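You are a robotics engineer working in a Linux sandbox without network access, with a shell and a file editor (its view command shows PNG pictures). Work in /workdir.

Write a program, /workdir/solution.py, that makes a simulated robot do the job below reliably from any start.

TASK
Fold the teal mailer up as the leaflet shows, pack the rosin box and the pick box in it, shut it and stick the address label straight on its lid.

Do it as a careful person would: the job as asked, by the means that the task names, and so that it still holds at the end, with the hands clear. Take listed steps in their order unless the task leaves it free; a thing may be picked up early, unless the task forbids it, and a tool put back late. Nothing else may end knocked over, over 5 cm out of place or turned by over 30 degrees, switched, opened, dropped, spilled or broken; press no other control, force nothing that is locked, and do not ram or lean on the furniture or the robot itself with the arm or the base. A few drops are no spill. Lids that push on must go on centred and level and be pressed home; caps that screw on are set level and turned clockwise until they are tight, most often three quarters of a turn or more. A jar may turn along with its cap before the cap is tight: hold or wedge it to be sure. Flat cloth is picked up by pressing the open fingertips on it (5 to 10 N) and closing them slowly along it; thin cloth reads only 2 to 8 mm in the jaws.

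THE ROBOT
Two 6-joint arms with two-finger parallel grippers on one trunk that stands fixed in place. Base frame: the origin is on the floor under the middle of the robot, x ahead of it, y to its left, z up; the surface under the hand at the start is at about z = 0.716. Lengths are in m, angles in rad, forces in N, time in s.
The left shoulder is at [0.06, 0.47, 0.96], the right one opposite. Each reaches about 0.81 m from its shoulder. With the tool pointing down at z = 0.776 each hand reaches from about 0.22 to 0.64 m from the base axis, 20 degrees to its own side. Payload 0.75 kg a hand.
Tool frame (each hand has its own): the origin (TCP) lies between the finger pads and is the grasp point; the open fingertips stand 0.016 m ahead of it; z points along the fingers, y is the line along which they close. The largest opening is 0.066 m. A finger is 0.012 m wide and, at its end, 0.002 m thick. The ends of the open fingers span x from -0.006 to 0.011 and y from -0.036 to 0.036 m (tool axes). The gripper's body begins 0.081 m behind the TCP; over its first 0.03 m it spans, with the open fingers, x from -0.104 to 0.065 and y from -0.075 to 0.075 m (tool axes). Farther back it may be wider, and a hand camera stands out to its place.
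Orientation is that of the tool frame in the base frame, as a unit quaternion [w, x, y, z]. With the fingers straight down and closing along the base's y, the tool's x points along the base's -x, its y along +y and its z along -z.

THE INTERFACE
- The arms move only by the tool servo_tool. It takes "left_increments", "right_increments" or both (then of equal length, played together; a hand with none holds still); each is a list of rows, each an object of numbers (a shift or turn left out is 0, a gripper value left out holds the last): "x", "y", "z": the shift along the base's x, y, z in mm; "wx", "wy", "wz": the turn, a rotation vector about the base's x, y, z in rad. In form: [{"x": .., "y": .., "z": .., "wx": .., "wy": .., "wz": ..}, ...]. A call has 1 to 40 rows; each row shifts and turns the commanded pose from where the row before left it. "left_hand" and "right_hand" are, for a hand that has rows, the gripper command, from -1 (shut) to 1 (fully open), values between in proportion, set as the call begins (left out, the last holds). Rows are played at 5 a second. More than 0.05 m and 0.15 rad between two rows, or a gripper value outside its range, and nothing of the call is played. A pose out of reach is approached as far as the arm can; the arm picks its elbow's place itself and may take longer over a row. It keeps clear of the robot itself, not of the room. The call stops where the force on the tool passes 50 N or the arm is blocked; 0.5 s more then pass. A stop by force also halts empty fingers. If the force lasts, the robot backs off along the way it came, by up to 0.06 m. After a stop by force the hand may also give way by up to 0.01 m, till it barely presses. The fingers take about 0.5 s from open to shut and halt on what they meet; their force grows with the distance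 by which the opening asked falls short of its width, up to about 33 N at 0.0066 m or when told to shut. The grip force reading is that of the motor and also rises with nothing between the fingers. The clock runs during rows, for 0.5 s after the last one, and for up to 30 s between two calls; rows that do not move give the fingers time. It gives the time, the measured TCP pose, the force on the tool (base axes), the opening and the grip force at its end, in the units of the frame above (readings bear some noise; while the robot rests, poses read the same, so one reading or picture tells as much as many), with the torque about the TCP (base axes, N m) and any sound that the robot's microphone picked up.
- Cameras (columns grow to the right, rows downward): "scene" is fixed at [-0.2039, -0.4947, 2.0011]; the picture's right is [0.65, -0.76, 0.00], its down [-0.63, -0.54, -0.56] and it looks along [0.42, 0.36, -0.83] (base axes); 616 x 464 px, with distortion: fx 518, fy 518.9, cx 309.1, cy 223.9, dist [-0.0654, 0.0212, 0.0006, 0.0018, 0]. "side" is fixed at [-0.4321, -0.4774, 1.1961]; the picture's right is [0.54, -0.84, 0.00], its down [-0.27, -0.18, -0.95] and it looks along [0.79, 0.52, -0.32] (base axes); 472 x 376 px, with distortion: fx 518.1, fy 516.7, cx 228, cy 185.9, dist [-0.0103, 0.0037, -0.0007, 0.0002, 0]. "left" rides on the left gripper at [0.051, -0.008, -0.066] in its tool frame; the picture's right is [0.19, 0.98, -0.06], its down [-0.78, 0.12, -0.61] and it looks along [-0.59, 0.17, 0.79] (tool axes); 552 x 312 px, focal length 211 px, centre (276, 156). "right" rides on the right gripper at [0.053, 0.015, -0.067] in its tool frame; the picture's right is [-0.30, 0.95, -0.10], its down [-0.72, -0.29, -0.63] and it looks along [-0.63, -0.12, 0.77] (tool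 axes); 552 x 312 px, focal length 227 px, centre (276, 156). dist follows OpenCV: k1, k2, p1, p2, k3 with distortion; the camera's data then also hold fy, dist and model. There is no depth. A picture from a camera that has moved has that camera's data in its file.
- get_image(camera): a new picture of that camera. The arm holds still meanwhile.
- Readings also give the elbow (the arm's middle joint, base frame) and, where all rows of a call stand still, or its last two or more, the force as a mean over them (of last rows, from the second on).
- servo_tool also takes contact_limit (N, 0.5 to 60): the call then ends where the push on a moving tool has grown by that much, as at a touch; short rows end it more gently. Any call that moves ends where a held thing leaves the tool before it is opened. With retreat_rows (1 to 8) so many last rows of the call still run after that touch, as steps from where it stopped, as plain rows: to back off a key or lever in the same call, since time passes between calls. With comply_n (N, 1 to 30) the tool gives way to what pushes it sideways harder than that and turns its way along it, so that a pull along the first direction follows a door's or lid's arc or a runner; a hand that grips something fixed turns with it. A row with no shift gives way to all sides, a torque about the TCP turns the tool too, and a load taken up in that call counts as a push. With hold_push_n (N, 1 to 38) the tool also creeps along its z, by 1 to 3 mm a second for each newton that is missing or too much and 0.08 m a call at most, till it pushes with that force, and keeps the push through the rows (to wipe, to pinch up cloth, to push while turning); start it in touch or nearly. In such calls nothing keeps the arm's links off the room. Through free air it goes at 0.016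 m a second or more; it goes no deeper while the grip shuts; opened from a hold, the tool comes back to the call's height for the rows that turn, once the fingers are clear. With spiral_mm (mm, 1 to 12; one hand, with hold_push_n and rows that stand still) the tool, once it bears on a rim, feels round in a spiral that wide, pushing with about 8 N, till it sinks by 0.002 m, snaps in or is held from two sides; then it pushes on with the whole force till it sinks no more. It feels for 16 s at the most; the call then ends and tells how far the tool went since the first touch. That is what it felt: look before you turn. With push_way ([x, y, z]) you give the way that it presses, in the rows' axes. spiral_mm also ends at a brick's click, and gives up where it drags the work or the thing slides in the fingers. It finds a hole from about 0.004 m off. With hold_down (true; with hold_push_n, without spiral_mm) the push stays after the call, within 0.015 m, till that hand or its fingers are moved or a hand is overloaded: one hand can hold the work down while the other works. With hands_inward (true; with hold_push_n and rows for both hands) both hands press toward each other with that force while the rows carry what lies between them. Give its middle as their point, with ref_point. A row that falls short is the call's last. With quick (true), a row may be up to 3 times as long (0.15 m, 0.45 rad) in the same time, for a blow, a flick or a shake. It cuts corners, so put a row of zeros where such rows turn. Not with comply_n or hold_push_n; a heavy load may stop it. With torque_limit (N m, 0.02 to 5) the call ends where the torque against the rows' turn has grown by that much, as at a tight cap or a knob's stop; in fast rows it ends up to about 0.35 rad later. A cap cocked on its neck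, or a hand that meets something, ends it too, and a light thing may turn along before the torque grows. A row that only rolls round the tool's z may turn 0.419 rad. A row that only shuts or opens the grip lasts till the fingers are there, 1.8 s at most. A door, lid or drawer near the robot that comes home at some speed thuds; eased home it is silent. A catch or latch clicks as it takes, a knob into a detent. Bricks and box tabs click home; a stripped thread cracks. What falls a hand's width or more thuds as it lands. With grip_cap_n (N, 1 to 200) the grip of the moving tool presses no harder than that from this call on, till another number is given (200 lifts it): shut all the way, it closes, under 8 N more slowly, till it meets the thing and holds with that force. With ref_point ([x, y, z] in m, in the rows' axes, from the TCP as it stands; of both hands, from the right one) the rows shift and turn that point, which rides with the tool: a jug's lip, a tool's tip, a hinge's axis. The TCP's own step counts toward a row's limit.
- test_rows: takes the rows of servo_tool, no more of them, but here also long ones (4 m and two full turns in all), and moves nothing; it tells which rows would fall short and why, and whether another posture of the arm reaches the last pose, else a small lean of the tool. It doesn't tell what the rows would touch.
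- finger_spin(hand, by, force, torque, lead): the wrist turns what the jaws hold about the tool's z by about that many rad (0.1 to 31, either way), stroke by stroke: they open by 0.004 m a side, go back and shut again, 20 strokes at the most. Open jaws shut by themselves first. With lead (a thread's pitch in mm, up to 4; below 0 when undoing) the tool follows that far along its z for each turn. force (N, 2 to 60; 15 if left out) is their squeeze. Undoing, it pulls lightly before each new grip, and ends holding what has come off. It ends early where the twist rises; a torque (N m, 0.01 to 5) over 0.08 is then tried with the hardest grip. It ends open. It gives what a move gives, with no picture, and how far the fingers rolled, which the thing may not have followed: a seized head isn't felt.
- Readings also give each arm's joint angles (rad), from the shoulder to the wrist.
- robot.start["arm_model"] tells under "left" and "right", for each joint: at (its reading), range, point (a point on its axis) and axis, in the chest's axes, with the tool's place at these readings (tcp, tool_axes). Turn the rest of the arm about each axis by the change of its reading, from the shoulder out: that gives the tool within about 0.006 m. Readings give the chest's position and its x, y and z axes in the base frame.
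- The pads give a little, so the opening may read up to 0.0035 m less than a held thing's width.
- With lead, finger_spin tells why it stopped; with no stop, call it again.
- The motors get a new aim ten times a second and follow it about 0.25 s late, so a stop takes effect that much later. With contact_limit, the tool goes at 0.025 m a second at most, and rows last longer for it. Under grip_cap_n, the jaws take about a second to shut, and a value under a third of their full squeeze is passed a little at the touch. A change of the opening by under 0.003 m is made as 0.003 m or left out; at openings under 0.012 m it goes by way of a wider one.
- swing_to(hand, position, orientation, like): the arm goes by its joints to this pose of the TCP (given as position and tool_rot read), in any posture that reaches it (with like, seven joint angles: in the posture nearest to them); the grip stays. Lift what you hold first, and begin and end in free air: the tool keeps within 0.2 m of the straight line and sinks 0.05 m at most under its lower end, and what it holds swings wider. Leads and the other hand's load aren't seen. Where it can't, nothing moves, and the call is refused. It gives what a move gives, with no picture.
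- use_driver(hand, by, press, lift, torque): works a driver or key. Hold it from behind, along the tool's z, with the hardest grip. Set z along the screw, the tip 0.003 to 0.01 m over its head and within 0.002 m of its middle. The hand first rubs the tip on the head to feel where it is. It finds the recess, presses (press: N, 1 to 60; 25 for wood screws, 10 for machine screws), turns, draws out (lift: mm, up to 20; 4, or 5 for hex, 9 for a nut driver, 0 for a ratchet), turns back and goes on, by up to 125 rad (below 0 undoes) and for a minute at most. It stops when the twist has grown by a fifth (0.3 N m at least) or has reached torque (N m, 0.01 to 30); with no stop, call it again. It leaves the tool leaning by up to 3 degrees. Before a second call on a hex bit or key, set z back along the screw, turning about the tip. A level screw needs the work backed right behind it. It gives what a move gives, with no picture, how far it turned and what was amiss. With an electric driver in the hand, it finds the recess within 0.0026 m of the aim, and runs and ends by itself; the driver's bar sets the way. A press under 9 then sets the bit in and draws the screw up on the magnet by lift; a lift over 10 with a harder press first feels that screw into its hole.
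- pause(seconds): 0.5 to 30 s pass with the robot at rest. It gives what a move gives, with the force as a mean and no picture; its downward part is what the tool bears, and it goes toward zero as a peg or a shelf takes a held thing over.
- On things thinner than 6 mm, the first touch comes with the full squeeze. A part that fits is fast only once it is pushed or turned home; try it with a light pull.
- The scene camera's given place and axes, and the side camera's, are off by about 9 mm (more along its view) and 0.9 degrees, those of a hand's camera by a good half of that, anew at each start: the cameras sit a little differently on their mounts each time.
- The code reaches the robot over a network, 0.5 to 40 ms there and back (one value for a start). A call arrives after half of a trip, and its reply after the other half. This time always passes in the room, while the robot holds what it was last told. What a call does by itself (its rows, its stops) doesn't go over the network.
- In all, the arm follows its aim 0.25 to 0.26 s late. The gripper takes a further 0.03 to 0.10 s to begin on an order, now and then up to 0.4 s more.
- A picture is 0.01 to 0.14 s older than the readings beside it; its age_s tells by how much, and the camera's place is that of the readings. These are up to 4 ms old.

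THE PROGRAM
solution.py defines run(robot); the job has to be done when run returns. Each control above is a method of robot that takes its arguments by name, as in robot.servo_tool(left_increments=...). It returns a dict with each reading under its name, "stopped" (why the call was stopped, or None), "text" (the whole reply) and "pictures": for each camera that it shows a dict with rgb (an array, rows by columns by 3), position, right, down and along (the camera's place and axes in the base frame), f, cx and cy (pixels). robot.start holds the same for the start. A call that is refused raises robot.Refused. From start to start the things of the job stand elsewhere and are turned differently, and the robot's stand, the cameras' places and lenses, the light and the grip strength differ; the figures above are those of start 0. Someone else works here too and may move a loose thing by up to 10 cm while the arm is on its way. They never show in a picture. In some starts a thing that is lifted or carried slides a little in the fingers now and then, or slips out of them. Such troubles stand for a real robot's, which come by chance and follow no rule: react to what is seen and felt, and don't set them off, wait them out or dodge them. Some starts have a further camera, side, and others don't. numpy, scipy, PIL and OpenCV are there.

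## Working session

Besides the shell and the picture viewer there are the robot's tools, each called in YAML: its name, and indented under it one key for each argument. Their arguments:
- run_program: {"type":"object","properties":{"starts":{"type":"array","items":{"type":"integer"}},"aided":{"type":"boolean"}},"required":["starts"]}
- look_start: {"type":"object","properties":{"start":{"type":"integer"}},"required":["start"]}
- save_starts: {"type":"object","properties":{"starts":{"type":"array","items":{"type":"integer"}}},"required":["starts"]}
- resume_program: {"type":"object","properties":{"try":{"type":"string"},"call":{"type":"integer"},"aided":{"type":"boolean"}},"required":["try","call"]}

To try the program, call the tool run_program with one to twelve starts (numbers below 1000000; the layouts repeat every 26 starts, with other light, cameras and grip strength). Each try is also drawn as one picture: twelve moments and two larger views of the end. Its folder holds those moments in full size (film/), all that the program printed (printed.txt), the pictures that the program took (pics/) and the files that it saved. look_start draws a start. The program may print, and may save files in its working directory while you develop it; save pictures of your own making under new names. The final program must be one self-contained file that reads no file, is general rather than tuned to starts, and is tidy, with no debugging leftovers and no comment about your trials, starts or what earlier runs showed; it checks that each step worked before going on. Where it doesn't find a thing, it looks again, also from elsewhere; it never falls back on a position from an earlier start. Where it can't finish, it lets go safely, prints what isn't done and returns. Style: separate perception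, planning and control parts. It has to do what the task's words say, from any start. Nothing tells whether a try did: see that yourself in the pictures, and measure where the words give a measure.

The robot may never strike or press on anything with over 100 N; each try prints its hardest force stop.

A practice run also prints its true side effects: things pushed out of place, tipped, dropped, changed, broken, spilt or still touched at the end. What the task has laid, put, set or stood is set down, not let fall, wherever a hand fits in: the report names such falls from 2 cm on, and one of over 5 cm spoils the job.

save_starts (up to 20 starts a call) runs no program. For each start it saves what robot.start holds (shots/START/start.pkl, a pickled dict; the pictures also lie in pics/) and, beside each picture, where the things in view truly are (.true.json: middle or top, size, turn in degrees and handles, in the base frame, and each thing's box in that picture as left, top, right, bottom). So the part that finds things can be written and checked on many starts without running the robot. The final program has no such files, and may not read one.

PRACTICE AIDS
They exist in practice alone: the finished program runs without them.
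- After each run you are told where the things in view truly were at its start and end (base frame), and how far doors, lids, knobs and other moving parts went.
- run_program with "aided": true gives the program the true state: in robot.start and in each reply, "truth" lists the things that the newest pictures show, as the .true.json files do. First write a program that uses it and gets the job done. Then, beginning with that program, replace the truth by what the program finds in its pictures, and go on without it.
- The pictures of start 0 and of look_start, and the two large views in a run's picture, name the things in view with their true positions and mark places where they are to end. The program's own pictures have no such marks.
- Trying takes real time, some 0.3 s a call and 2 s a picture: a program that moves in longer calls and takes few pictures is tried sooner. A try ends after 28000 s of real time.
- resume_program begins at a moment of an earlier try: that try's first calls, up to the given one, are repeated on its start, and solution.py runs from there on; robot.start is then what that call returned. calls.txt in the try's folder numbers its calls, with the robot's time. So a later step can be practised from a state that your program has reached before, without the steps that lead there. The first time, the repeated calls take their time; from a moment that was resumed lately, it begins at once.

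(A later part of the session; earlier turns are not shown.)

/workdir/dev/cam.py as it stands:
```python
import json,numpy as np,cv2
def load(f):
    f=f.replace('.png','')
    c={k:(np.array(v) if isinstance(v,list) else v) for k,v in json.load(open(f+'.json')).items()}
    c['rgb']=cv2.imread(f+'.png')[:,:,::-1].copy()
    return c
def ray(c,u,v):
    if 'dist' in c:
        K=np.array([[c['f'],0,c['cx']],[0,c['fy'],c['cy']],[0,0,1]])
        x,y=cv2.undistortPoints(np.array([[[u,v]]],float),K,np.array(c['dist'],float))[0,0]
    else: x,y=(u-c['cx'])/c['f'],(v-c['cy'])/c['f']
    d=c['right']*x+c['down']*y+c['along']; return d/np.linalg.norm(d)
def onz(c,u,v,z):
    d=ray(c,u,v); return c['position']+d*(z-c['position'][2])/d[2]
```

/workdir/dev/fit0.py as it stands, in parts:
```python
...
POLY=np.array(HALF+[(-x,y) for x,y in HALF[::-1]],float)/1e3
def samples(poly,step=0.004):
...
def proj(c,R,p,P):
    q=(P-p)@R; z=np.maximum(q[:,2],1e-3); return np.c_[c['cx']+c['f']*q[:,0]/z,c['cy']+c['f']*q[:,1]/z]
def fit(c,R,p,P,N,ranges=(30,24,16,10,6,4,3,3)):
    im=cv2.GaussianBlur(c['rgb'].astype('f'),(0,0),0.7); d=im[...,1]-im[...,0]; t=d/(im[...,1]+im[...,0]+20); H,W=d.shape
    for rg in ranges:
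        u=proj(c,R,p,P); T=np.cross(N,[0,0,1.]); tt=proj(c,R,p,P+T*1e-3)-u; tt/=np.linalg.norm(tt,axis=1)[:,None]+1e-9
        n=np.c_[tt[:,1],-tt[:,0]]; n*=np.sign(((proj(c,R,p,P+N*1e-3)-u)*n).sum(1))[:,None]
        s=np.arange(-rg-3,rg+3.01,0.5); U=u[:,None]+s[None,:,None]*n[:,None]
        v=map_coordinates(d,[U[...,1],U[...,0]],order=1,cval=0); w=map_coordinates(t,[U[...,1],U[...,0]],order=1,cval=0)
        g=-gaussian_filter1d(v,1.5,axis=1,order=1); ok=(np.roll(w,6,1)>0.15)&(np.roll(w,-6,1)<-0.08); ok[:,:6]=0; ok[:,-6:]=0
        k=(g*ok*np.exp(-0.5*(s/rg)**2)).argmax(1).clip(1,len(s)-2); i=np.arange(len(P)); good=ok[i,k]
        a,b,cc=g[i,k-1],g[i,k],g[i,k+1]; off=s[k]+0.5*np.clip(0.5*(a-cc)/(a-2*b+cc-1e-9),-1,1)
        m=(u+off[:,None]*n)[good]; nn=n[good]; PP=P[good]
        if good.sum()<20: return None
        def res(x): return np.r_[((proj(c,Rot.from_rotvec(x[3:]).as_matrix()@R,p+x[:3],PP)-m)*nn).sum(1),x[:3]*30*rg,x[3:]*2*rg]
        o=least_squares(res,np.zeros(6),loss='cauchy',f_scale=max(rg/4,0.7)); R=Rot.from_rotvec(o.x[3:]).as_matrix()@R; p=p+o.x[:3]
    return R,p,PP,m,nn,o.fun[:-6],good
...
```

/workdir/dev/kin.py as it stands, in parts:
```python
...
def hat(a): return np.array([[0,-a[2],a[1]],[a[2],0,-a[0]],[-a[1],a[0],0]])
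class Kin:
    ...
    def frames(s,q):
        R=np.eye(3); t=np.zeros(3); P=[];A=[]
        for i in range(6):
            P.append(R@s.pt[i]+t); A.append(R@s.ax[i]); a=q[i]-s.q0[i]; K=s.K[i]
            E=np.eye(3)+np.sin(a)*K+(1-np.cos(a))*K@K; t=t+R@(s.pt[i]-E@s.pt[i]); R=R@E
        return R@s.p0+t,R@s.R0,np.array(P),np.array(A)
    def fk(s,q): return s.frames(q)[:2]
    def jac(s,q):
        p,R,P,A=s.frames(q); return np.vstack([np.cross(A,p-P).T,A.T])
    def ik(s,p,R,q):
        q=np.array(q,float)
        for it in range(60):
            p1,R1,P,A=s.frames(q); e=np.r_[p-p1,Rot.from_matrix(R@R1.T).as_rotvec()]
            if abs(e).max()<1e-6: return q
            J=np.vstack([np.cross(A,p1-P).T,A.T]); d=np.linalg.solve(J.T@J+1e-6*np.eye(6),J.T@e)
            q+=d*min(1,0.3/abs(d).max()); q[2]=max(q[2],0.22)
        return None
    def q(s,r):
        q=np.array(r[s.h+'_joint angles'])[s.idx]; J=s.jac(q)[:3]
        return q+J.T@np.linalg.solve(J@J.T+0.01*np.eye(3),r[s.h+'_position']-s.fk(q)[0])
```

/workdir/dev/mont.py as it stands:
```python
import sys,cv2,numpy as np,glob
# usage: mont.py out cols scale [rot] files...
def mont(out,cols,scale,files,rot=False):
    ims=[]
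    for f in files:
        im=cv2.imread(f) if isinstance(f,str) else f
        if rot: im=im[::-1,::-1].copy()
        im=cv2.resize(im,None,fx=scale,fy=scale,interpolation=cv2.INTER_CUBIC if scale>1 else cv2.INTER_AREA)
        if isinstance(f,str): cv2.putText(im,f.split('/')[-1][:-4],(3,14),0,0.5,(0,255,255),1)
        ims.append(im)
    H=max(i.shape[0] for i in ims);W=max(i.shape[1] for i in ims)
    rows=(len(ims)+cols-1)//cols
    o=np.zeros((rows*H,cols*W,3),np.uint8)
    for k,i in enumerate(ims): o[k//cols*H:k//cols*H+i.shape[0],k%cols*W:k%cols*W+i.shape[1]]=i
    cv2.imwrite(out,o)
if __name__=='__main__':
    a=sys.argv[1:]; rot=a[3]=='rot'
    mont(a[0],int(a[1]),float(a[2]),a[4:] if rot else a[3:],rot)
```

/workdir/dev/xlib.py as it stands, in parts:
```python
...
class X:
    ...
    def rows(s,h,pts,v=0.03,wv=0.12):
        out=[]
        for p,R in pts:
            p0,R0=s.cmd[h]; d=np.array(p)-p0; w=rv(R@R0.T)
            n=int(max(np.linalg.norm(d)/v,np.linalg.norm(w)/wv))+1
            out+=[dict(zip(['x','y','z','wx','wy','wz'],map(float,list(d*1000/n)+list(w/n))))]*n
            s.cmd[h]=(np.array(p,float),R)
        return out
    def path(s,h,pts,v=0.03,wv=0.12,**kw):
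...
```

run_program:
  starts: [13,20]
  aided: true

```text
start 13: the program ran to its end; ended at 155 s after 186 calls; force stops 0; side effects: none; picture: runs/006_start13/film.png
truly, at the start (base frame, m): teal mailer middle [0.331, 0.014, 0.727], turned -101.0 degrees; rosin box middle [0.228, 0.272, 0.736], turned -67.0 degrees; teal mailer inside top [0.335, 0.013, 0.729], turned -101.0 degrees; pick box middle [0.398, 0.339, 0.735], turned 32.0 degrees; address label middle [0.462, -0.254, 0.801], turned -101.0 degrees; teal mailer right outer wall middle [0.308, -0.109, 0.727], turned to -0.0 degrees (shut 90.0, open 0.0); teal mailer right wall top middle [0.301, -0.143, 0.727], turned to 0.0 degrees (shut 90.0, open 0.0); teal mailer right back ear middle [0.393, -0.113, 0.727], turned to 0.0 degrees (shut 90.0, open 0.0); teal mailer right inner wall middle [0.295, -0.177, 0.727], turned to 0.0 degrees (shut 90.0, open 0.0); teal mailer right front ear middle [0.227, -0.082, 0.727], turned to -0.0 degrees (shut 90.0, open 0.0); teal mailer back wall middle [0.415, -0.002, 0.727], turned to -0.0 degrees (shut 90.0, open 0.0); teal mailer right lid wing middle [0.478, -0.12, 0.727], turned to 0.0 degrees (shut 90.0, open 0.0); teal mailer front wall middle [0.247, 0.03, 0.727], turned to 0.0 degrees (shut 90.0, open 0.0); teal mailer lid middle [0.497, -0.017, 0.727], turned to -0.0 degrees (shut 90.0, open 0.0); label feeder middle [0.502, -0.262, 0.763], turned -101.0 degrees; teal mailer left inner wall middle [0.366, 0.205, 0.727], turned to 0.0 degrees (shut 90.0, open 0.0)
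truly, at the end (base frame, m): teal mailer middle [0.331, 0.014, 0.727], turned -101.0 degrees; rosin box middle [0.228, 0.272, 0.736], turned -67.0 degrees; teal mailer inside top [0.335, 0.013, 0.729], turned -101.0 degrees; pick box middle [0.398, 0.339, 0.735], turned 32.0 degrees; address label middle [0.462, -0.254, 0.801], turned -101.0 degrees; teal mailer right back ear middle [0.393, -0.113, 0.727], turned to 0.0 degrees (shut 90.0, open 0.0); teal mailer back wall middle [0.415, -0.002, 0.727], turned to -0.0 degrees (shut 90.0, open 0.0); teal mailer right outer wall middle [0.308, -0.109, 0.727], turned to -0.0 degrees (shut 90.0, open 0.0); teal mailer right lid wing middle [0.478, -0.12, 0.727], turned to 0.0 degrees (shut 90.0, open 0.0); teal mailer right wall top middle [0.301, -0.143, 0.727], turned to 0.0 degrees (shut 90.0, open 0.0); teal mailer lid middle [0.497, -0.017, 0.727], turned to -0.0 degrees (shut 90.0, open 0.0); teal mailer right inner wall middle [0.295, -0.177, 0.727], turned to 0.0 degrees (shut 90.0, open 0.0); teal mailer left back ear middle [0.434, 0.111, 0.727], turned to 0.0 degrees (shut 90.0, open 0.0); teal mailer right front ear middle [0.227, -0.082, 0.727], turned to -0.0 degrees (shut 90.0, open 0.0); teal mailer left outer wall middle [0.354, 0.137, 0.727], turned to -0.0 degrees (shut 90.0, open 0.0); teal mailer front wall middle [0.247, 0.03, 0.727], turned to 0.0 degrees (shut 90.0, open 0.0)
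truly, parts that move: teal mailer right outer wall turns from 90 (shut) to 0 (open) degrees: -0 at the start, -0 to -0 on the way, -0 at the end; teal mailer right wall top turns from 90 (shut) to 0 (open) degrees: 0 at the start, 0 to 0 on the way, 0 at the end; teal mailer right back ear turns from 90 (shut) to 0 (open) degrees: 0 at the start, 0 to 0 on the way, 0 at the end; teal mailer right inner wall turns from 90 (shut) to 0 (open) degrees: 0 at the start, 0 to 0 on the way, 0 at the end; teal mailer right front ear turns from 90 (shut) to 0 (open) degrees: -0 at the start, -0 to -0 on the way, -0 at the end; teal mailer back wall turns from 90 (shut) to 0 (open) degrees: -0 at the start, -0 to -0 on the way, -0 at the end; teal mailer right lid wing turns from 90 (shut) to 0 (open) degrees: 0 at the start, 0 to 0 on the way, 0 at the end; teal mailer front wall turns from 90 (shut) to 0 (open) degrees: 0 at the start, 0 to 0 on the way, 0 at the end

start 20: the program ran to its end; ended at 156 s after 186 calls; force stops 0; side effects: none; picture: runs/006_start20/film.png
truly, at the start (base frame, m): teal mailer middle [0.281, -0.003, 0.715], turned -93.0 degrees; rosin box middle [0.225, 0.305, 0.725], turned -90.0 degrees; teal mailer inside top [0.285, -0.003, 0.716], turned -93.0 degrees; pick box middle [0.394, 0.264, 0.723], turned 140.0 degrees; address label middle [0.252, -0.345, 0.788], turned -70.0 degrees; teal mailer left inner wall middle [0.29, 0.191, 0.715], turned to 0.0 degrees (shut 90.0, open 0.0); teal mailer left wall top middle [0.289, 0.157, 0.715], turned to 0.0 degrees (shut 90.0, open 0.0); teal mailer left back ear middle [0.371, 0.107, 0.715], turned to 0.0 degrees (shut 90.0, open 0.0); teal mailer left outer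 wall middle [0.287, 0.122, 0.715], turned to -0.0 degrees (shut 90.0, open 0.0); teal mailer left lid wing middle [0.456, 0.095, 0.715], turned to 0.0 degrees (shut 90.0, open 0.0); teal mailer right back ear middle [0.36, -0.12, 0.715], turned to 0.0 degrees (shut 90.0, open 0.0); teal mailer right outer wall middle [0.276, -0.127, 0.715], turned to -0.0 degrees (shut 90.0, open 0.0); teal mailer right wall top middle [0.274, -0.162, 0.715], turned to 0.0 degrees (shut 90.0, open 0.0); teal mailer back wall middle [0.367, -0.007, 0.715], turned to -0.0 degrees (shut 90.0, open 0.0); teal mailer right lid wing middle [0.446, -0.116, 0.715], turned to 0.0 degrees (shut 90.0, open 0.0); teal mailer left front ear middle [0.203, 0.115, 0.715], turned to -0.0 degrees (shut 90.0, open 0.0)
truly, at the end (base frame, m): teal mailer middle [0.281, -0.003, 0.715], turned -93.0 degrees; rosin box middle [0.225, 0.305, 0.725], turned -90.0 degrees; teal mailer inside top [0.285, -0.003, 0.716], turned -93.0 degrees; pick box middle [0.394, 0.264, 0.723], turned 140.0 degrees; address label middle [0.252, -0.345, 0.788], turned -70.0 degrees; teal mailer right back ear middle [0.36, -0.12, 0.715], turned to 0.0 degrees (shut 90.0, open 0.0); teal mailer right lid wing middle [0.446, -0.116, 0.715], turned to 0.0 degrees (shut 90.0, open 0.0); teal mailer back wall middle [0.367, -0.007, 0.715], turned to -0.0 degrees (shut 90.0, open 0.0); teal mailer lid middle [0.451, -0.01, 0.715], turned to -0.0 degrees (shut 90.0, open 0.0); teal mailer right outer wall middle [0.276, -0.127, 0.715], turned to -0.0 degrees (shut 90.0, open 0.0); teal mailer right wall top middle [0.274, -0.162, 0.715], turned to 0.0 degrees (shut 90.0, open 0.0); teal mailer tuck flap middle [0.531, -0.014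, 0.715], turned to -0.0 degrees (shut 90.0, open 0.0); teal mailer right inner wall middle [0.272, -0.196, 0.715], turned to 0.0 degrees (shut 90.0, open 0.0); teal mailer left back ear middle [0.371, 0.107, 0.715], turned to 0.0 degrees (shut 90.0, open 0.0); teal mailer left lid wing middle [0.456, 0.095, 0.715], turned to 0.0 degrees (shut 90.0, open 0.0); teal mailer right front ear middle [0.192, -0.112, 0.715], turned to -0.0 degrees (shut 90.0, open 0.0)
truly, parts that move: teal mailer left inner wall turns from 90 (shut) to 0 (open) degrees: 0 at the start, 0 to 0 on the way, 0 at the end; teal mailer left wall top turns from 90 (shut) to 0 (open) degrees: 0 at the start, 0 to 0 on the way, 0 at the end; teal mailer left back ear turns from 90 (shut) to 0 (open) degrees: 0 at the start, 0 to 0 on the way, 0 at the end; teal mailer left outer wall turns from 90 (shut) to 0 (open) degrees: -0 at the start, -0 to -0 on the way, -0 at the end; teal mailer left lid wing turns from 90 (shut) to 0 (open) degrees: 0 at the start, 0 to 0 on the way, 0 at the end; teal mailer right back ear turns from 90 (shut) to 0 (open) degrees: 0 at the start, 0 to 0 on the way, 0 at the end; teal mailer right outer wall turns from 90 (shut) to 0 (open) degrees: -0 at the start, -0 to -0 on the way, -0 at the end; teal mailer right wall top turns from 90 (shut) to 0 (open) degrees: 0 at the start, 0 to 0 on the way, 0 at the end
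```

```bash
cd /workdir; D=$(ls -d runs/*start13 | tail -1); grep reach runs/00[67]*/log.txt | cut -c1-300; P=$D/pics; python3 dev/mont.py v/a.png 3 1.15 rot $(ls $P/*left.png | tail -9)
```

```text
(no output)
```

View /workdir/v/a.png

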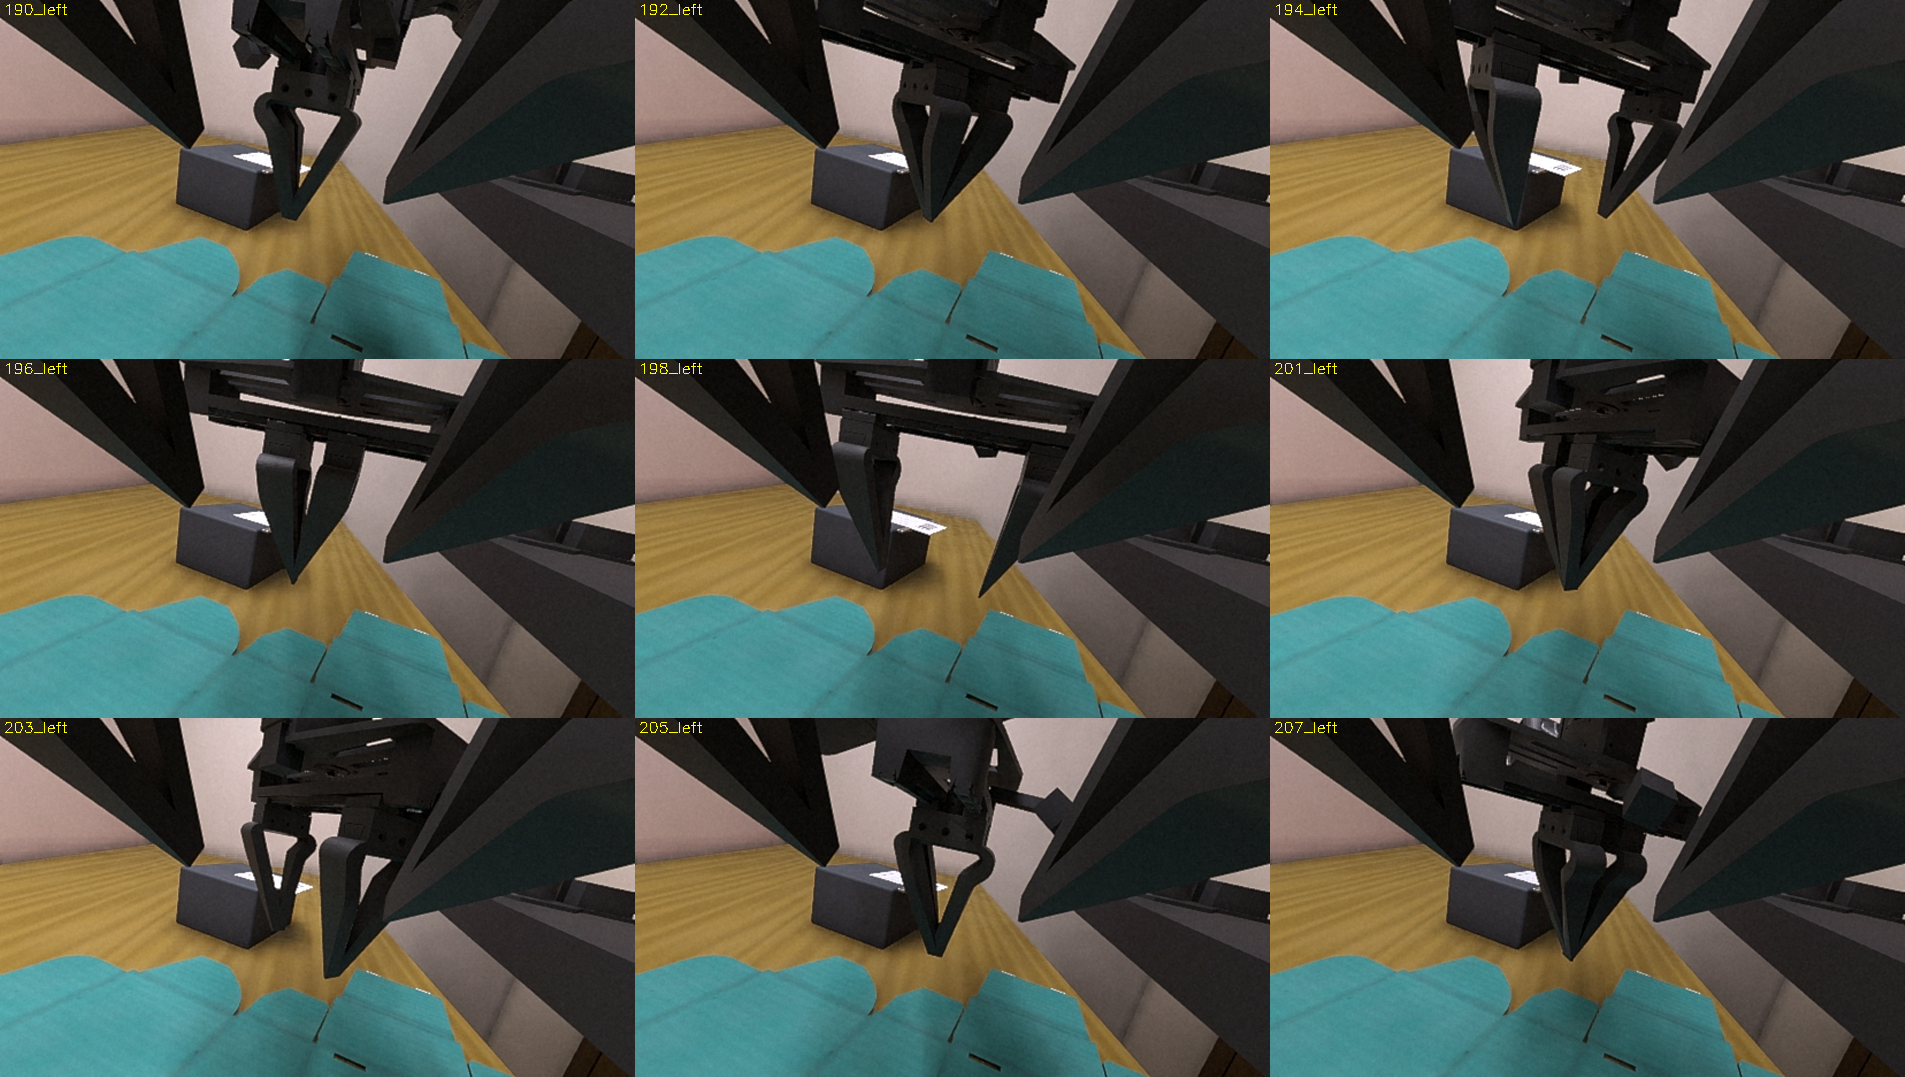

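```bash
cd /workdir; python3 - <<'E'
s=open('dev/fit0.py').read()
i=s.index('HALF=');j=s.index('\n',i)
s=s[:i]+"HALF=[(10,-116.3),(90,-116.3),(90,-114.5),(113.5,-113),(138,-98.5),(138,-61),(138,-55.3),(155.7,-55.3),(155.7,-51.5),(222,-48.3),(222,48.3),(155.7,51.5),(155.7,55.3),(138,55.3),(138,61),(138,98.5),(113.5,113),(93,114.3),(93,121),(105,128),(115,137),(134.3,163),(134.3,196),(82,213),(82,221),(77.6,221),(77,256),(74.5,266),(68,274),(58,277.3)]"+s[j:]
open('dev/fit0.py','w').write(s)
E
cat > dev/an1.py <<'E'
import sys,pickle; sys.path.insert(0,'dev')
from fit0 import *; from kin import *
np.set_printoptions(linewidth=200,suppress=True)
P,N=samples(POLY); OUT={}
for D in('runs/006_start13','runs/006_start20'):
    L=pickle.load(open(D+'/log.pkl','rb')); st=L[0]['r']
    T={t['name']:t for e in L if e['kind']=='pic' for t in e['truth']}
    c0=np.array(T['teal mailer']['centre'])+[0,0,.0015]; d=np.array(T['teal mailer right inner wall']['centre'])-T['teal mailer left inner wall']['centre']
    Rm=Rot.from_euler('z',np.arctan2(d[1],d[0])).as_matrix()
    for h in('right','left'):
        k=Kin(st,h); E=[];TA=[];FE=[];obs=[]
        for e in L:
            if e['kind']=='move' and e['h']==h:
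                r=e['r']; q=k.q(r); qc=k.ik(*e['cmd'][h],q); E.append(qc-q); TA.append(k.jac(q).T@np.r_[r[h+'_contact_force'],r[h+'_moment']])
                FE.append(k.fk(np.array(r[h+'_joint angles'])[k.idx])[0]-r[h+'_position'])
            if e['kind']=='pic' and e['cam']==h and e['n']<165:
                c=e['pic']; R0=Rm.T@np.c_[c['right'],c['down'],c['along']]; p0=Rm.T@(c['position']-c0)
                o=fit(c,R0,p0,P,N)
                if o is None or np.median(abs(o[5]))>0.5: continue
                obs.append(dict(q=q,qc=qc,R0=Rm@R0,p0=c['position'],R=Rm@o[0],p=Rm@o[1]+c0,P=o[2]@Rm.T+c0,m=o[3],n=o[4],c={a:c[a] for a in('f','cx','cy')},res=np.median(abs(o[5]))))
        E=np.array(E);TA=np.array(TA)
        print(D,h,'fk err',abs(np.array(FE)).max(0).round(4),len(obs),np.median([o['res'] for o in obs]))
        print(' min',(E.min(0)*1e3).round(0),'max',(E.max(0)*1e3).round(0),'kp',[np.polyfit(E[:,i],TA[:,i],1).round(1).tolist() for i in range(6)],[round(np.corrcoef(E[:,i],TA[:,i])[0,1],2) for i in range(6)])
        if D.endswith('13') and h=='right':
            for a,b in zip(obs[:20],obs[1:]): print(((b['qc']-a['qc'])*1e3).round(0),((b['qc']-b['q'])*1e3).round(0),b['q'][1:3].round(2))
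        OUT[D,h]=(st,obs)
pickle.dump(OUT,open('dev/obs.pkl','wb'))
E
python3 dev/an1.py
```

```text
runs/006_start13 right fk err [0.0011 0.0008 0.0009] 0 nan
 min [ -3. -69. -49. -58. -63. -13.] max [17. 23. 82. 12. 23. 67.] kp [[0.7, -0.1], [8.4, 0.4], [-13.7, 0.1], [0.5, -0.0], [2.0, -0.0], [0.1, 0.0]] [np.float64(0.01), np.float64(0.33), np.float64(-0.27), np.float64(0.06), np.float64(0.05), np.float64(0.04)]
runs/006_start13 left fk err [0.0006 0.0007 0.0007] 40 0.16487482176705348
 min [ -9. -41. -53. -56. -34. -10.] max [11. 27. 17. 12. 35. 56.] kp [[-14.9, 0.1], [13.1, 0.2], [-48.5, -0.7], [-1.1, -0.0], [17.4, 0.1], [0.5, -0.0]] [np.float64(-0.24), np.float64(0.38), np.float64(-0.57), np.float64(-0.16), np.float64(0.28), np.float64(0.29)]
runs/006_start20 right fk err [0.0007 0.001  0.001 ] 0 nan
 min [ -4. -45. -49. -68. -56. -10.] max [18. 28. 30. 11. 24. 79.] kp [[3.4, 0.0], [3.7, 0.2], [-27.8, -0.2], [0.3, 0.0], [5.0, -0.0], [0.5, -0.0]] [np.float64(0.05), np.float64(0.15), np.float64(-0.44), np.float64(0.03), np.float64(0.13), np.float64(0.29)]
runs/006_start20 left fk err [0.0009 0.0008 0.0011] 40 0.17630187781368903
 min [ -6. -53. -53. -64. -36. -14.] max [15. 32. 23. 22. 37. 62.] kp [[-18.2, 0.2], [8.5, 0.2], [-44.9, -0.4], [-0.5, -0.0], [22.7, 0.1], [0.6, -0.0]] [np.float64(-0.29), np.float64(0.32), np.float64(-0.6), np.float64(-0.07), np.float64(0.38), np.float64(0.37)]
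numpy/_core/fromnumeric.py:3860: RuntimeWarning: Mean of empty slice.
  return _methods._mean(a, axis=axis, dtype=dtype,
numpy/_core/_methods.py:144: RuntimeWarning: invalid value encountered in scalar divide
  ret = ret.dtype.type(ret / rcount)
```

```bash
cd /workdir; grep -v " pic " runs/006_start13/log.txt | sed -n '2,44p' | cut -c1-110 | awk 'NR%1==0' | sed 's/w 0.*//'; P=runs/006_start13/pics;  python3 dev/mont.py v/a.png 3 0.6 rot $(ls $P/*right.png | head -12 | tail -3) $(ls runs/006_start20/pics/*right.png | head -12 | tail -3)
```

```text
2 right [347.6 -57.3 844.5] err [-0.2 -1.6  4.9] [-0.9  1.7 -0.1]  F [-0.4, -1.4, 0.4] 
4 right [370.7 -46.1 846.6] err [-1.6 -3.2  1.9] [-1.   2.2 -0.8]  F [-3.9, -5.4, 0.4] 
6 right [371.5 -65.3 852.8] err [ -3.2  -1.9 -13.6] [-2.8  2.4 -0.3]  F [4.0, 5.2, -0.7] 
8 right [379.7  15.1 778.5] err [-3.4 -4.4 -0.5] [0.1 0.7 0.3]  F [-5.5, -7.0, 1.4] 
10 right [404.6   3.2 796. ] err [-2.3 -2.6 -0.3] [ 0.2  0.5 -0.3]  F [-6.3, -7.4, 0.4] 
12 right [386.  -10.6 799.1] err [ -5.   -5.5 -21.8] [-1.3  1.6 -0.5]  F [7.5, 8.0, -2.1] 
14 right [342.4   9.6 810.9] err [ -1.6  -5.9 -17.6] [-1.5  0.7 -0. ]  F [3.5, 5.4, -1.9] 
16 right [359.  -12.9 827.2] err [ -2.4  -3.6 -17. ] [-1.2  0.5 -0.3]  F [3.2, 5.1, -2.3] 
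18 right [342.1 -15.8 824.2] err [ -0.3  -5.7 -16.2] [-1.6  0.8 -0.6]  F [3.9, 5.6, -2.3] 
20 right [347.7 -30.  825.9] err [ -0.   -5.8 -15. ] [-2.5  2.6 -0.6]  F [3.4, 6.0, -2.7] 
22 right [332.6 -31.1 820.2] err [  0.5  -5.9 -13.8] [-2.4  2.5 -0.1]  F [1.8, 4.4, -2.0] 
24 right [348.3 -32.8 808.9] err [-1.3 -3.3  2.5] [-1.1  1.3  0.3]  F [-2.5, -4.2, 0.8] 
26 right [327.5 -73.  866.3] err [ -1.8  -2.2 -12.2] [-1.   0.7  0.3]  F [3.8, 4.5, -1.4] 
28 right [336.6 -76.  862.1] err [ -1.5  -1.8 -11.1] [-0.9  1.3 -0.3]  F [4.1, 4.8, -1.1] 
30 right [324.6 -81.4 863.7] err [ 0.8 -1.9 -9.5] [-0.4  1.3 -0.6]  F [3.5, 3.2, -1.2] 
32 right [329.7 -17.9 789.3] err [-1.9 -6.   1.7] [ 0.2  0.3 -0.2]  F [-2.1, -4.9, 1.0] 
34 right [340.5 -15.1 785.5] err [-2.8 -4.3  1.2] [-0.3 -0.2  0.2]  F [-2.0, -3.3, 1.4] 
36 right [329.9   8.1 773.7] err [-0.7 -5.4  1.9] [-0.  -0.5 -0.5]  F [-3.9, -4.9, 0.6] 
38 right [377.7 -38.  841.5] err [ -4.4  -4.3 -17.1] [-0.9  2.5 -0.2]  F [-1.0, -1.3, -1.9] 
40 right [397.1 -26.3 836.9] err [-2.2 -2.   0.2] [ 0.2  1.5 -0.3]  F [-4.6, -7.0, -1.3] 
42 right [379.  -30.1 838.7] err [  0.   -5.8 -19.2] [-1.2  2.4 -0.2]  F [5.5, 6.3, -2.7] 
44 right [388.9 -54.  807.9] err [ -3.8  -4.1 -16. ] [-1.1  1.4  0.1]  F [4.6, 3.7, -3.0] 
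46 right [379.6 -43.  784.7] err [-1.2 -4.2  0.8] [ 0.5  0.8 -0.6]  F [-2.5, -3.2, 1.0] 
48 right [371.3 -52.1 799.3] err [ -1.3  -4.  -16. ] [-0.5  1.  -0.7]  F [4.3, 4.6, -3.3] 
50 right [364.6 -19.8 792.1] err [ 0.1 -3.5  1. ] [-0.9  2.  -0.9]  F [-5.5, -8.6, 1.5] 
52 right [343.5 -37.9 804.6] err [ -1.1  -5.9 -15.7] [-2.4  2.7 -0.7]  F [4.3, 6.4, -1.7] 
54 right [358.5 -46.3 796.7] err [-2.2 -2.3  2.1] [-0.5  1.8  0.1]  F [-4.9, -6.4, 0.8] 
56 right [420.1 -71.5 839.6] err [ -5.7  -5.5 -21.8] [-2.   3.6  0.2]  F [0.0, -0.3, -2.1] 
58 right [395.3 -70.9 851. ] err [  0.6  -4.3 -15.9] [-1.9  2.6 -0.5]  F [5.5, 4.8, -1.0] 
60 right [408.1 -49.8 846.7] err [ 0.9 -3.2  0.9] [ 0.   2.1 -0.3]  F [-4.8, -7.2, -0.1] 
62 right [ 318.5 -103.6  823.7] err [ 0.5 -3.2 -9.4] [-1.6  2.8 -0.4]  F [3.1, 4.6, -2.0] 
64 right [336.3 -85.5 817.2] err [-1.7 -3.   2.7] [-0.2  1.3  0.3]  F [-2.9, -3.7, 0.1] 
66 right [321.3 -78.1 805.5] err [-0.2 -3.9  2.6] [0.2 1.5 0.3]  F [-3.4, -3.6, 0.0] 
68 right [424.1 -31.5 850. ] err [-1.2 -1.4 -0.4] [-0.5  1.6 -0.5]  F [-5.3, -7.1, -0.9] 
70 right [421.8 -26.5 829.9] err [-0.8 -1.3 -0.3] [-0.6  1.7 -0.4]  F [-5.7, -7.7, -0.4] 
72 right [415.  -25.6 843.6] err [ -0.9  -2.  -15. ] [-1.7  2.4  0.1]  F [5.4, 6.9, -0.8] 
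74 right [415.  -25.6 843.6] err [ -2.4  -3.  -16.7] [-1.9  2.7 -0.1]  F [3.6, 5.0, -0.7] 
76 right [415.  -25.6 843.6] err [ -2.6  -3.3 -17.2] [-2.   2.7 -0.1]  F [7.7, 8.8, -1.0] 
78 right [415.  -25.6 843.6] err [ -2.5  -3.2 -17.2] [-2.   2.7 -0.1]  F [1.7, 1.1, -1.5] 
80 right [415.  -25.6 843.6] err [ -2.3  -3.  -17.3] [-2.   2.7 -0.1]  F [1.1, 0.9, -1.1] 
82 right [ 300. -350. 1000.] err [3.9 1.6 2.7] [0.7 0.5 0.3]  F [2.5, 2.2, 1.0] 
83 left [369.1  46.1 799.7] err [-3.6  5.6 -0.8] [0.4 0.1 0.2]  F [-4.1, 4.4, 1.2] 
85 left [391.  22. 818.] err [-3.8  5.4 -1. ] [-0.3  0.2  0. ]  F [-4.5, 6.0, -0.2] 
```

View /workdir/v/a.png

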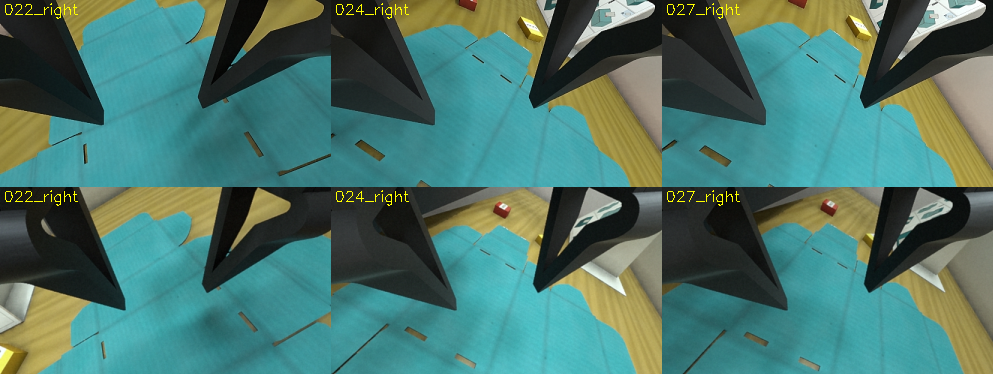

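```bash
cd /workdir; sed -i 's/d=im\[...,1\]-im\[...,0\]; t=d\/(im\[...,1\]+im\[...,0\]+20)/d=im[...,2]-im[...,0]; t=d\/(im[...,2]+im[...,0]+20)/' dev/fit0.py; sed -i "s/,'kp',.*$/)/" dev/an1.py; python3 dev/an1.py
```

```text
runs/006_start13 right fk err [0.0011 0.0008 0.0009] 40 0.15441195517626835
 min [ -3. -69. -49. -58. -63. -13.] max [17. 23. 82. 12. 23. 67.]
[   3.   64. -119.  -80.   49.  -63.] [  9.  -7.  23. -28. -49.  13.] [0.66 1.3 ]
[ -48.  -84.  129.   71.  -93. -153.] [ -1. -47.  41. -10. -58.   3.] [0.62 1.41]
[ -60.  484. -633.  412.  305. 1772.] [  4.  18. -40. -11.  10.  16.] [1.03 0.86]
[ -65.   67. -180.   46.  165.  -49.] [  3.  23. -49.  -9.  22.   5.] [1.1  0.69]
[ -1. -71. 141.  25.  -2. -31.] [  2. -29. -21.  -6.  15.   2.] [1.08 0.8 ]
[ 192. -358.  635. -270. -718.  907.] [  3. -27.  -9.   0.   8.   3.] [0.72 1.43]
[ -98.  -47.   39.  198.   45. -237.] [ -3. -27.  -8.   8.  14.  -9.] [0.67 1.46]
[ 21. -41.  98.  37. -82. -62.] [  3. -27.  -6.  10.   7. -13.] [0.63 1.56]
[  151.   -18.    20.  -738.    22. -1709.] [ 13. -38.  28. -46. -41.  42.] [0.62 1.55]
[  52.  -12.   63. -140.  -31.  244.] [ 15. -33.  22. -58. -29.  67.] [0.61 1.61]
[ -67.   49.  -78.  190.   33. -304.] [  5.   4.   9. -30. -34.  38.] [0.62 1.55]
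[-248. -172.  110.  822.  202. 1595.] [  0. -24.  -3.   0.   3.   7.] [0.47 1.67]
[-20.  -5.  34.  38. -64. -78.] [  2. -24.   1.  -3.  -2.  -2.] [0.47 1.7 ]
[  47.  -41.   38. -119.  -25.  128.] [  9. -23.   2. -17.  -1.   7.] [0.43 1.74]
[ 146.  274. -228. -254. -105.  122.] [  6.  19. -30. -11.   8.  10.] [0.66 1.54]
[ -51.   21.   -5.  168.  -27. -104.] [ -1.  16. -26.   3.   8.   1.] [0.68 1.53]
[   2.   85. -105.  136.   77. -113.] [  2.  22. -37.   0.  23.   0.] [0.76 1.44]
[ -36.  -40. -236. -385.  434. -855.] [  8. -30.  -5. -28.  -5.  12.] [0.77 1.17]
[ -13.   95. -164.   -6.   75.  -79.] [  7.   1.  -3. -23. -12.   7.] [0.84 1.  ]
[ 19. -43.  76.   8. -12.  16.] [ 14. -42.  11. -20. -14.  18.] [0.84 1.07]
runs/006_start13 left fk err [0.0006 0.0007 0.0007] 40 0.15835464968414306
 min [ -9. -41. -53. -56. -34. -10.] max [11. 27. 17. 12. 35. 56.]
runs/006_start20 right fk err [0.0007 0.001  0.001 ] 40 0.17405577892985657
 min [ -4. -45. -49. -68. -56. -10.] max [18. 28. 30. 11. 24. 79.]
runs/006_start20 left fk err [0.0009 0.0008 0.0011] 40 0.1675601932159617
 min [ -6. -53. -53. -64. -36. -14.] max [15. 32. 23. 22. 37. 62.]
```

```bash
cd /workdir; cat > dev/an2.py <<'E'
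import sys,pickle; sys.path.insert(0,'dev')
from kin import *
from scipy.optimize import least_squares
np.set_printoptions(linewidth=200,suppress=True)
def grav(k,q):
    p,R,P,A=k.frames(q); tau=np.zeros(6)
    for m,c,n in((0.8,P[1]+0.7*(P[2]-P[1]),2),(0.32,P[2]+0.35*(P[4]-P[2]),3),(0.41,P[2]+0.83*(P[4]-P[2]),4),(0.12,p-R[:,2]*0.155,5),(0.6,p+R@[-0.02,0,-0.095],6)):
        for i in range(n): tau[i]+=np.cross(c-P[i],[0,0,-9.81*m])@A[i]
    return tau
if __name__=='__main__':
  for D in('runs/006_start13','runs/006_start20'):
    L=pickle.load(open(D+'/log.pkl','rb')); st=L[0]['r']
    for h in('right','left'):
        k=Kin(st,h); M=[e for e in L if e['kind']=='move' and e['h']==h]
        Q=np.array([k.q(e['r']) for e in M]); QC=np.array([k.ik(*e['cmd'][h],q) for e,q in zip(M,Q)]); G=np.array([grav(k,q) for q in Q])
        B=[]
        for e,q in zip(M,QC):
            Ji=np.linalg.inv(k.jac(q)); B.append(np.c_[Ji[:,:3],Ji[:,3:]@e['cmd'][h][1]])
        B=np.array(B); dq=np.diff(np.vstack([k.q(st),Q]),axis=0); mv=abs(dq)>0.012; S=np.sign(dq)
        def res(x): return ((QC+B@x[:6]-Q)-(S*(x[6:12]+x[18:24]*abs(G))-G*x[12:18]))
        o=least_squares(lambda x:np.r_[res(x)[mv],x*0.05],np.zeros(24),loss='soft_l1',f_scale=0.003); x=o.x*1e3
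        print(D,h,st[h+'_tool_rot'],'off',x[:6].round(1),'fric',x[6:12].round(1),'grav',x[12:18].round(1),'gf',x[18:].round(1),'rms',np.array([np.std(res(o.x)[mv[:,i],i])*1e3 for i in range(6)]).round(1))
        if D.endswith('13') and h=='right':
            for i in range(1,24): print((dq[i]*1e3).round(0),((QC+B@o.x[:6]-Q)[i]*1e3).round(0),G[i].round(2))
E
python3 dev/an2.py
```

```text
runs/006_start13 right [-0.004, -0.001, 1.0, -0.005] off [  1.2  -0.    9.9 -20.4  -9.5   3.1] fric [ 3.2 12.4 35.6  5.   4.9  6.8] grav [ -0.    4.1   0.7  15.2  -6.3 -39.7] gf [-0.   1.3 -8.4 -1.3 -0.8 -8.9] rms [1.6 6.3 5.8 4.6 4.8 3.1]
[   1.   66. -113.  -72.   45.  -61.] [  2.  -8. -12.  -7.   4.  -6.] [ 0.    7.82  3.27 -0.04  0.07 -0.01]
[ -38.  -43.  111.   52.  -83. -143.] [ -8. -49.   5.   9.  -2. -14.] [ 0.    7.54  3.16 -0.07  0.07 -0.01]
[ -64.  418. -552.  413.  237. 1759.] [ -3. -11. -12.   5.  -3.   9.] [ 0.    9.06  3.37 -0.16  0.08  0.03]
[ -64.   62. -171.   44.  152.  -38.] [ -4.  -8. -17.   8.   9.  -0.] [ 0.    9.24  3.45 -0.21  0.05  0.04]
[ -1. -19. 113.  23.   5. -28.] [ -5. -57.   3.  10.   6.  -2.] [ 0.    9.07  3.3  -0.22 -0.02  0.04]
[ 191. -359.  623. -276. -711.  906.] [  2. -54.   8.  -3.  -5.   8.] [0.   7.9  3.12 0.04 0.22 0.03]
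[ -93.  -47.   38.  190.   39. -225.] [ -4. -53.   6.  11.   2.  -7.] [ 0.    7.74  3.14 -0.03  0.21  0.04]
[ 15. -41.  95.  35. -75. -58.] [  1. -53.   8.  14.  -4. -13.] [ 0.    7.49  3.06 -0.04  0.22  0.04]
[  142.    -7.   -13.  -682.    69. -1764.] [  3. -51.   6.   4.  -3. -10.] [ 0.    7.47  3.07  0.03  0.2  -0.04]
[  50.  -17.   68. -128.  -43.  219.] [  4. -49.   5.   1.  -1.   4.] [ 0.    7.32  2.99  0.07  0.19 -0.04]
[ -58.   12.  -64.  161.   37. -275.] [ -4.  -9. -12.  17.   6. -10.] [ 0.    7.45  3.07  0.02  0.2  -0.04]
[-243. -143.  121.  792.  166. 1626.] [ -3. -49.   6.   6.  -2.  11.] [ 0.    6.8   3.06 -0.14  0.1   0.04]
[-22.  -5.  30.  42. -59. -69.] [ -2. -49.  10.   4.  -6.  -0.] [ 0.    6.76  3.04 -0.14  0.11  0.04]
[  40.  -42.   37. -105.  -26.  120.] [  6. -49.   9. -12.  -5.   9.] [ 0.    6.57  3.05 -0.09  0.14  0.04]
[ 150.  232. -197. -260. -114.  119.] [  2.  -9. -13.  -4.  -3.   5.] [0.   7.56 3.01 0.02 0.22 0.03]
[-45.  24. -10. 154. -27. -96.] [ -4. -11.  -8.  13.  -4.  -4.] [ 0.    7.64  3.   -0.03  0.22  0.04]
[  -1.   79.  -94.  139.   61. -112.] [ -1.  -5. -16.  12.  10.  -6.] [ 0.    7.95  3.02 -0.09  0.17  0.04]
[ -42.   13. -268. -357.  463. -867.] [ -2. -45. -12.  -5.  11.  -1.] [ 0.    8.3   3.32 -0.09  0.11  0.01]
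[ -12.   63. -166.  -11.   82.  -74.] [ -2. -11. -13.  -0.   7.  -5.] [ 0.    8.63  3.44 -0.09  0.12  0.01]
[ 13.   0.  62.   4. -11.   5.] [  4. -55.   3.   3.   4.   6.] [ 0.    8.53  3.35 -0.09  0.08  0.01]
[-216.  -89.  425.  705. -368.  496.] [ -2. -56.  15.  16.  -8.  -3.] [ 0.    7.78  2.89 -0.25 -0.02  0.06]
[  61.   -2.  -15. -121.  -60.   46.] [  5. -16.  -5.  -8.  -6.  10.] [ 0.    7.83  2.95 -0.2   0.06  0.06]
[  2.  -6.   9. -42.  40.  85.] [  1. -55.   8.  -1.   8.   8.] [ 0.    7.76  2.9  -0.19  0.04  0.05]
runs/006_start13 left [-0.005, 0.0, 1.0, 0.005] off [ -1.3  -0.3   7.1  12.4 -14.    1.9] fric [ 2.8 12.7 14.2  4.6  5.2  6.3] grav [ 0.   3.1  2.1 20.1  0.9 45.7] gf [  0.    0.9  -1.    7.6   4.6 -24.8] rms [2.  9.1 8.3 3.  5.4 3.7]
runs/006_start20 right [-0.003, 0.001, 1.0, -0.005] off [  0.8  -0.6   8.1 -19.9 -12.2   0.7] fric [3.8 9.4 6.5 4.  5.3 5.7] grav [ 0.   3.4  1.7 16.2  6.9 12.2] gf [  0.    1.7   0.7   0.7  -5.3 -19.2] rms [2.1 2.3 5.6 4.1 5.5 4.8]
runs/006_start20 left [-0.004, 0.001, 1.0, 0.004] off [  0.3  -0.1   8.5  14.1 -15.3   2. ] fric [ 3.  15.8 30.1  6.   6.8  4.4] grav [ 0.   3.7  1.  16.3  3.3 38.9] gf [  0.    0.8  -5.8 -26.8   2.6  30.2] rms [1.7 7.2 6.9 3.2 6.  4.6]
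```

```bash
cd /workdir; cat > dev/an3.py <<'E'
import sys,pickle; sys.path.insert(0,'dev')
from fit0 import *; from kin import *; from an2 import grav
np.set_printoptions(linewidth=200,suppress=True)
OUT=pickle.load(open('dev/obs.pkl','rb'))
for (D,h),(st,obs) in OUT.items():
    k=Kin(st,h); rows=[];prev=k.q(st); sgn=np.zeros(6)
    for o in obs[:37]:
        f=lambda x:((proj(o['c'],Rot.from_rotvec(x[3:]).as_matrix()@o['R'],o['p']+x[:3],o['P'])-o['m'])*o['n']).sum(1)
        J=np.array([(f(np.eye(6)[i]*1e-5)-f(np.zeros(6)))/1e-5 for i in range(6)]).T
        C=np.linalg.inv(J.T@J)*1.0**2+np.diag([3e-4]*3+[2e-3]*3)**2; W=np.linalg.cholesky(np.linalg.inv(C)).T
        y=np.r_[o['p']-o['p0'],Rot.from_matrix(o['R']@o['R0'].T).as_rotvec()]
        p,R,P,A=k.frames(o['q']); Jq=np.vstack([np.cross(A,o['p0']-P).T,A.T]); G=grav(k,o['q'])
        mount=np.zeros((6,6)); mount[:3,:3]=R; mount[3:,3:]=R
        base=np.eye(6); base[:3,3:]=-hat(o['p0']-P[0])
        sgn=np.clip(sgn+(o['q']-prev)/0.01,-1,1); prev=o['q']
        tip=np.eye(6); tip[:3,3:]=-hat(p+R[:,2]*0.016-o['p0'])
        rows.append(dict(W=W,y=y,off=Jq,mount=mount,base=base,grav=Jq*G/[1,8,3,.2,.2,.04],lash=Jq*np.tanh(G/0.03),dir=Jq*sgn,gain=Jq*(o['q']-obs[0]['q']),tip=tip,C=C,s2=Jq*np.sin(2*o['q']),c2=Jq*np.cos(2*o['q']),s1=Jq*np.sin(o['q']),c1=Jq*np.cos(o['q'])))
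    print(D,h)
    for terms in(['off','mount'],['off','mount','base'],['off','mount','grav'],['off','mount','grav','dir'],['off','mount','grav','lash'],['off','mount','grav','gain'],['off','mount','grav','s1','c1'],['off','mount','grav','lash','dir','gain']):
        A=[np.hstack([r[t] for t in terms]) for r in rows]; n=A[0].shape[1]
        AA=np.vstack([r['W']@a for r,a in zip(rows,A)]+[np.eye(n)/0.02]); b=np.r_[np.concatenate([r['W']@r['y'] for r in rows]),np.zeros(n)]
        x=np.linalg.lstsq(AA,b,rcond=None)[0]; e=np.array([r['tip']@(r['y']-a@x) for r,a in zip(rows,A)])
        print('  ',terms[2:],round(np.sqrt(np.mean((AA@x-b)**2)),2),(np.median(abs(e),0)*1480).round(1))
    print('    ',*[f'{t} {(x[6*i:6*i+6]*1e3).round(0)}' for i,t in enumerate(terms)])
E
python3 dev/an3.py
```

```text
runs/006_start13 right
   [] 2.74 [1.9 2.1 1.4 7.2 6.  7.6]
   ['base'] 2.51 [1.7 1.9 1.2 6.  5.8 6.4]
   ['grav'] 2.64 [1.6 2.4 1.3 6.9 6.6 6.7]
   ['grav', 'dir'] 2.13 [1.2 2.1 1.5 5.4 6.3 6.3]
   ['grav', 'lash'] 2.59 [1.7 2.2 1.4 6.8 6.5 7.6]
   ['grav', 'gain'] 2.53 [1.7 2.  1.2 7.2 6.5 8.3]
   ['grav', 's1', 'c1'] 2.47 [1.6 1.9 1.2 7.8 6.1 8.4]
   ['grav', 'lash', 'dir', 'gain'] 2.01 [1.5 1.7 1.3 5.2 5.9 7.2]
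     off [  6.  -1.  -3.   6. -36.  25.] mount [ 0.  5. -2. -0. -0. 28.] grav [ 0. -6. 20.  3.  2. -1.] lash [ 0. -1. -3. -1. -0. -2.] dir [-2. -3. -3. -5. -1. -5.] gain [ -0.  -8. -14.   7.  -9.   4.]
runs/006_start13 left
   [] 2.99 [1.4 1.7 1.8 6.3 7.1 5.4]
   ['base'] 2.49 [0.7 1.5 1.5 6.  4.9 4.7]
   ['grav'] 2.82 [1.2 1.4 1.6 6.  5.8 5.2]
   ['grav', 'dir'] 2.37 [1.2 1.6 1.4 7.  6.  4.4]
   ['grav', 'lash'] 2.78 [1.2 1.4 1.5 6.3 5.6 5.3]
   ['grav', 'gain'] 2.67 [1.1 1.3 1.6 6.1 5.8 5.5]
   ['grav', 's1', 'c1'] 2.59 [1.2 1.3 1.3 6.2 4.9 4.3]
   ['grav', 'lash', 'dir', 'gain'] 2.21 [1.3 1.7 1.1 6.7 6.8 4.2]
     off [ 34.  32.  -0. -52. -58.  22.] mount [  5.  -0.   8.   0.  -1. -19.] grav [ -0. -71.  19.   6.   5.  -0.] lash [ 0. 32. -0. -0. -5. -0.] dir [-1. -2. -4. -2. -2. -5.] gain [ -5.  37. -12.  -1. -12.  -1.]
runs/006_start20 right
   [] 1.62 [0.8 1.8 0.6 2.8 5.1 4.9]
   ['base'] 1.2 [0.4 1.2 0.9 2.4 2.2 3.9]
   ['grav'] 1.57 [0.7 1.7 0.6 3.1 5.1 4.7]
   ['grav', 'dir'] 1.52 [0.7 1.6 0.7 3.  4.2 4.5]
   ['grav', 'lash'] 1.52 [0.8 1.7 0.6 3.1 4.5 2.9]
   ['grav', 'gain'] 1.38 [0.9 1.1 0.5 4.3 3.6 4.2]
   ['grav', 's1', 'c1'] 1.34 [1.  1.1 0.6 4.  3.9 3.6]
   ['grav', 'lash', 'dir', 'gain'] 1.31 [0.8 1.1 0.4 3.4 3.3 3. ]
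     off [ -0.   9.  10.   3. -24.  -4.] mount [ 2.  3. -7. -3. -7. -7.] grav [ -0. -15. -14.   3.   6.   0.] lash [-0.  9. 10. -3. -0. -8.] dir [-0. -0. -0. -1.  0. -1.] gain [ -7.  -2. -11.   9.   7.   6.]
runs/006_start20 left
   [] 1.1 [0.4 1.1 0.8 3.3 2.7 2.1]
   ['base'] 0.95 [0.4 0.6 0.7 2.8 1.8 2.1]
   ['grav'] 1.06 [0.5 0.9 0.8 3.3 1.9 1.5]
   ['grav', 'dir'] 1.0 [0.5 0.7 0.7 3.6 2.  1.7]
   ['grav', 'lash'] 1.04 [0.6 0.9 0.8 3.2 1.8 1.5]
   ['grav', 'gain'] 1.0 [0.5 0.8 0.7 3.5 1.8 2.1]
   ['grav', 's1', 'c1'] 0.98 [0.5 0.7 0.6 3.4 1.6 2. ]
   ['grav', 'lash', 'dir', 'gain'] 0.94 [0.6 0.7 0.5 3.  1.9 1.7]
     off [ 6.  2. -4. -7. -4. 24.] mount [ -0.   1.  -9.   0.   3. -24.] grav [-0. 10. -2. -6. -4.  2.] lash [ 0.  2. -4.  0. -1. -5.] dir [-0.  0. -0. -0. -0. -1.] gain [ -4. -13.  -6.  -7.  -8.   1.]
```

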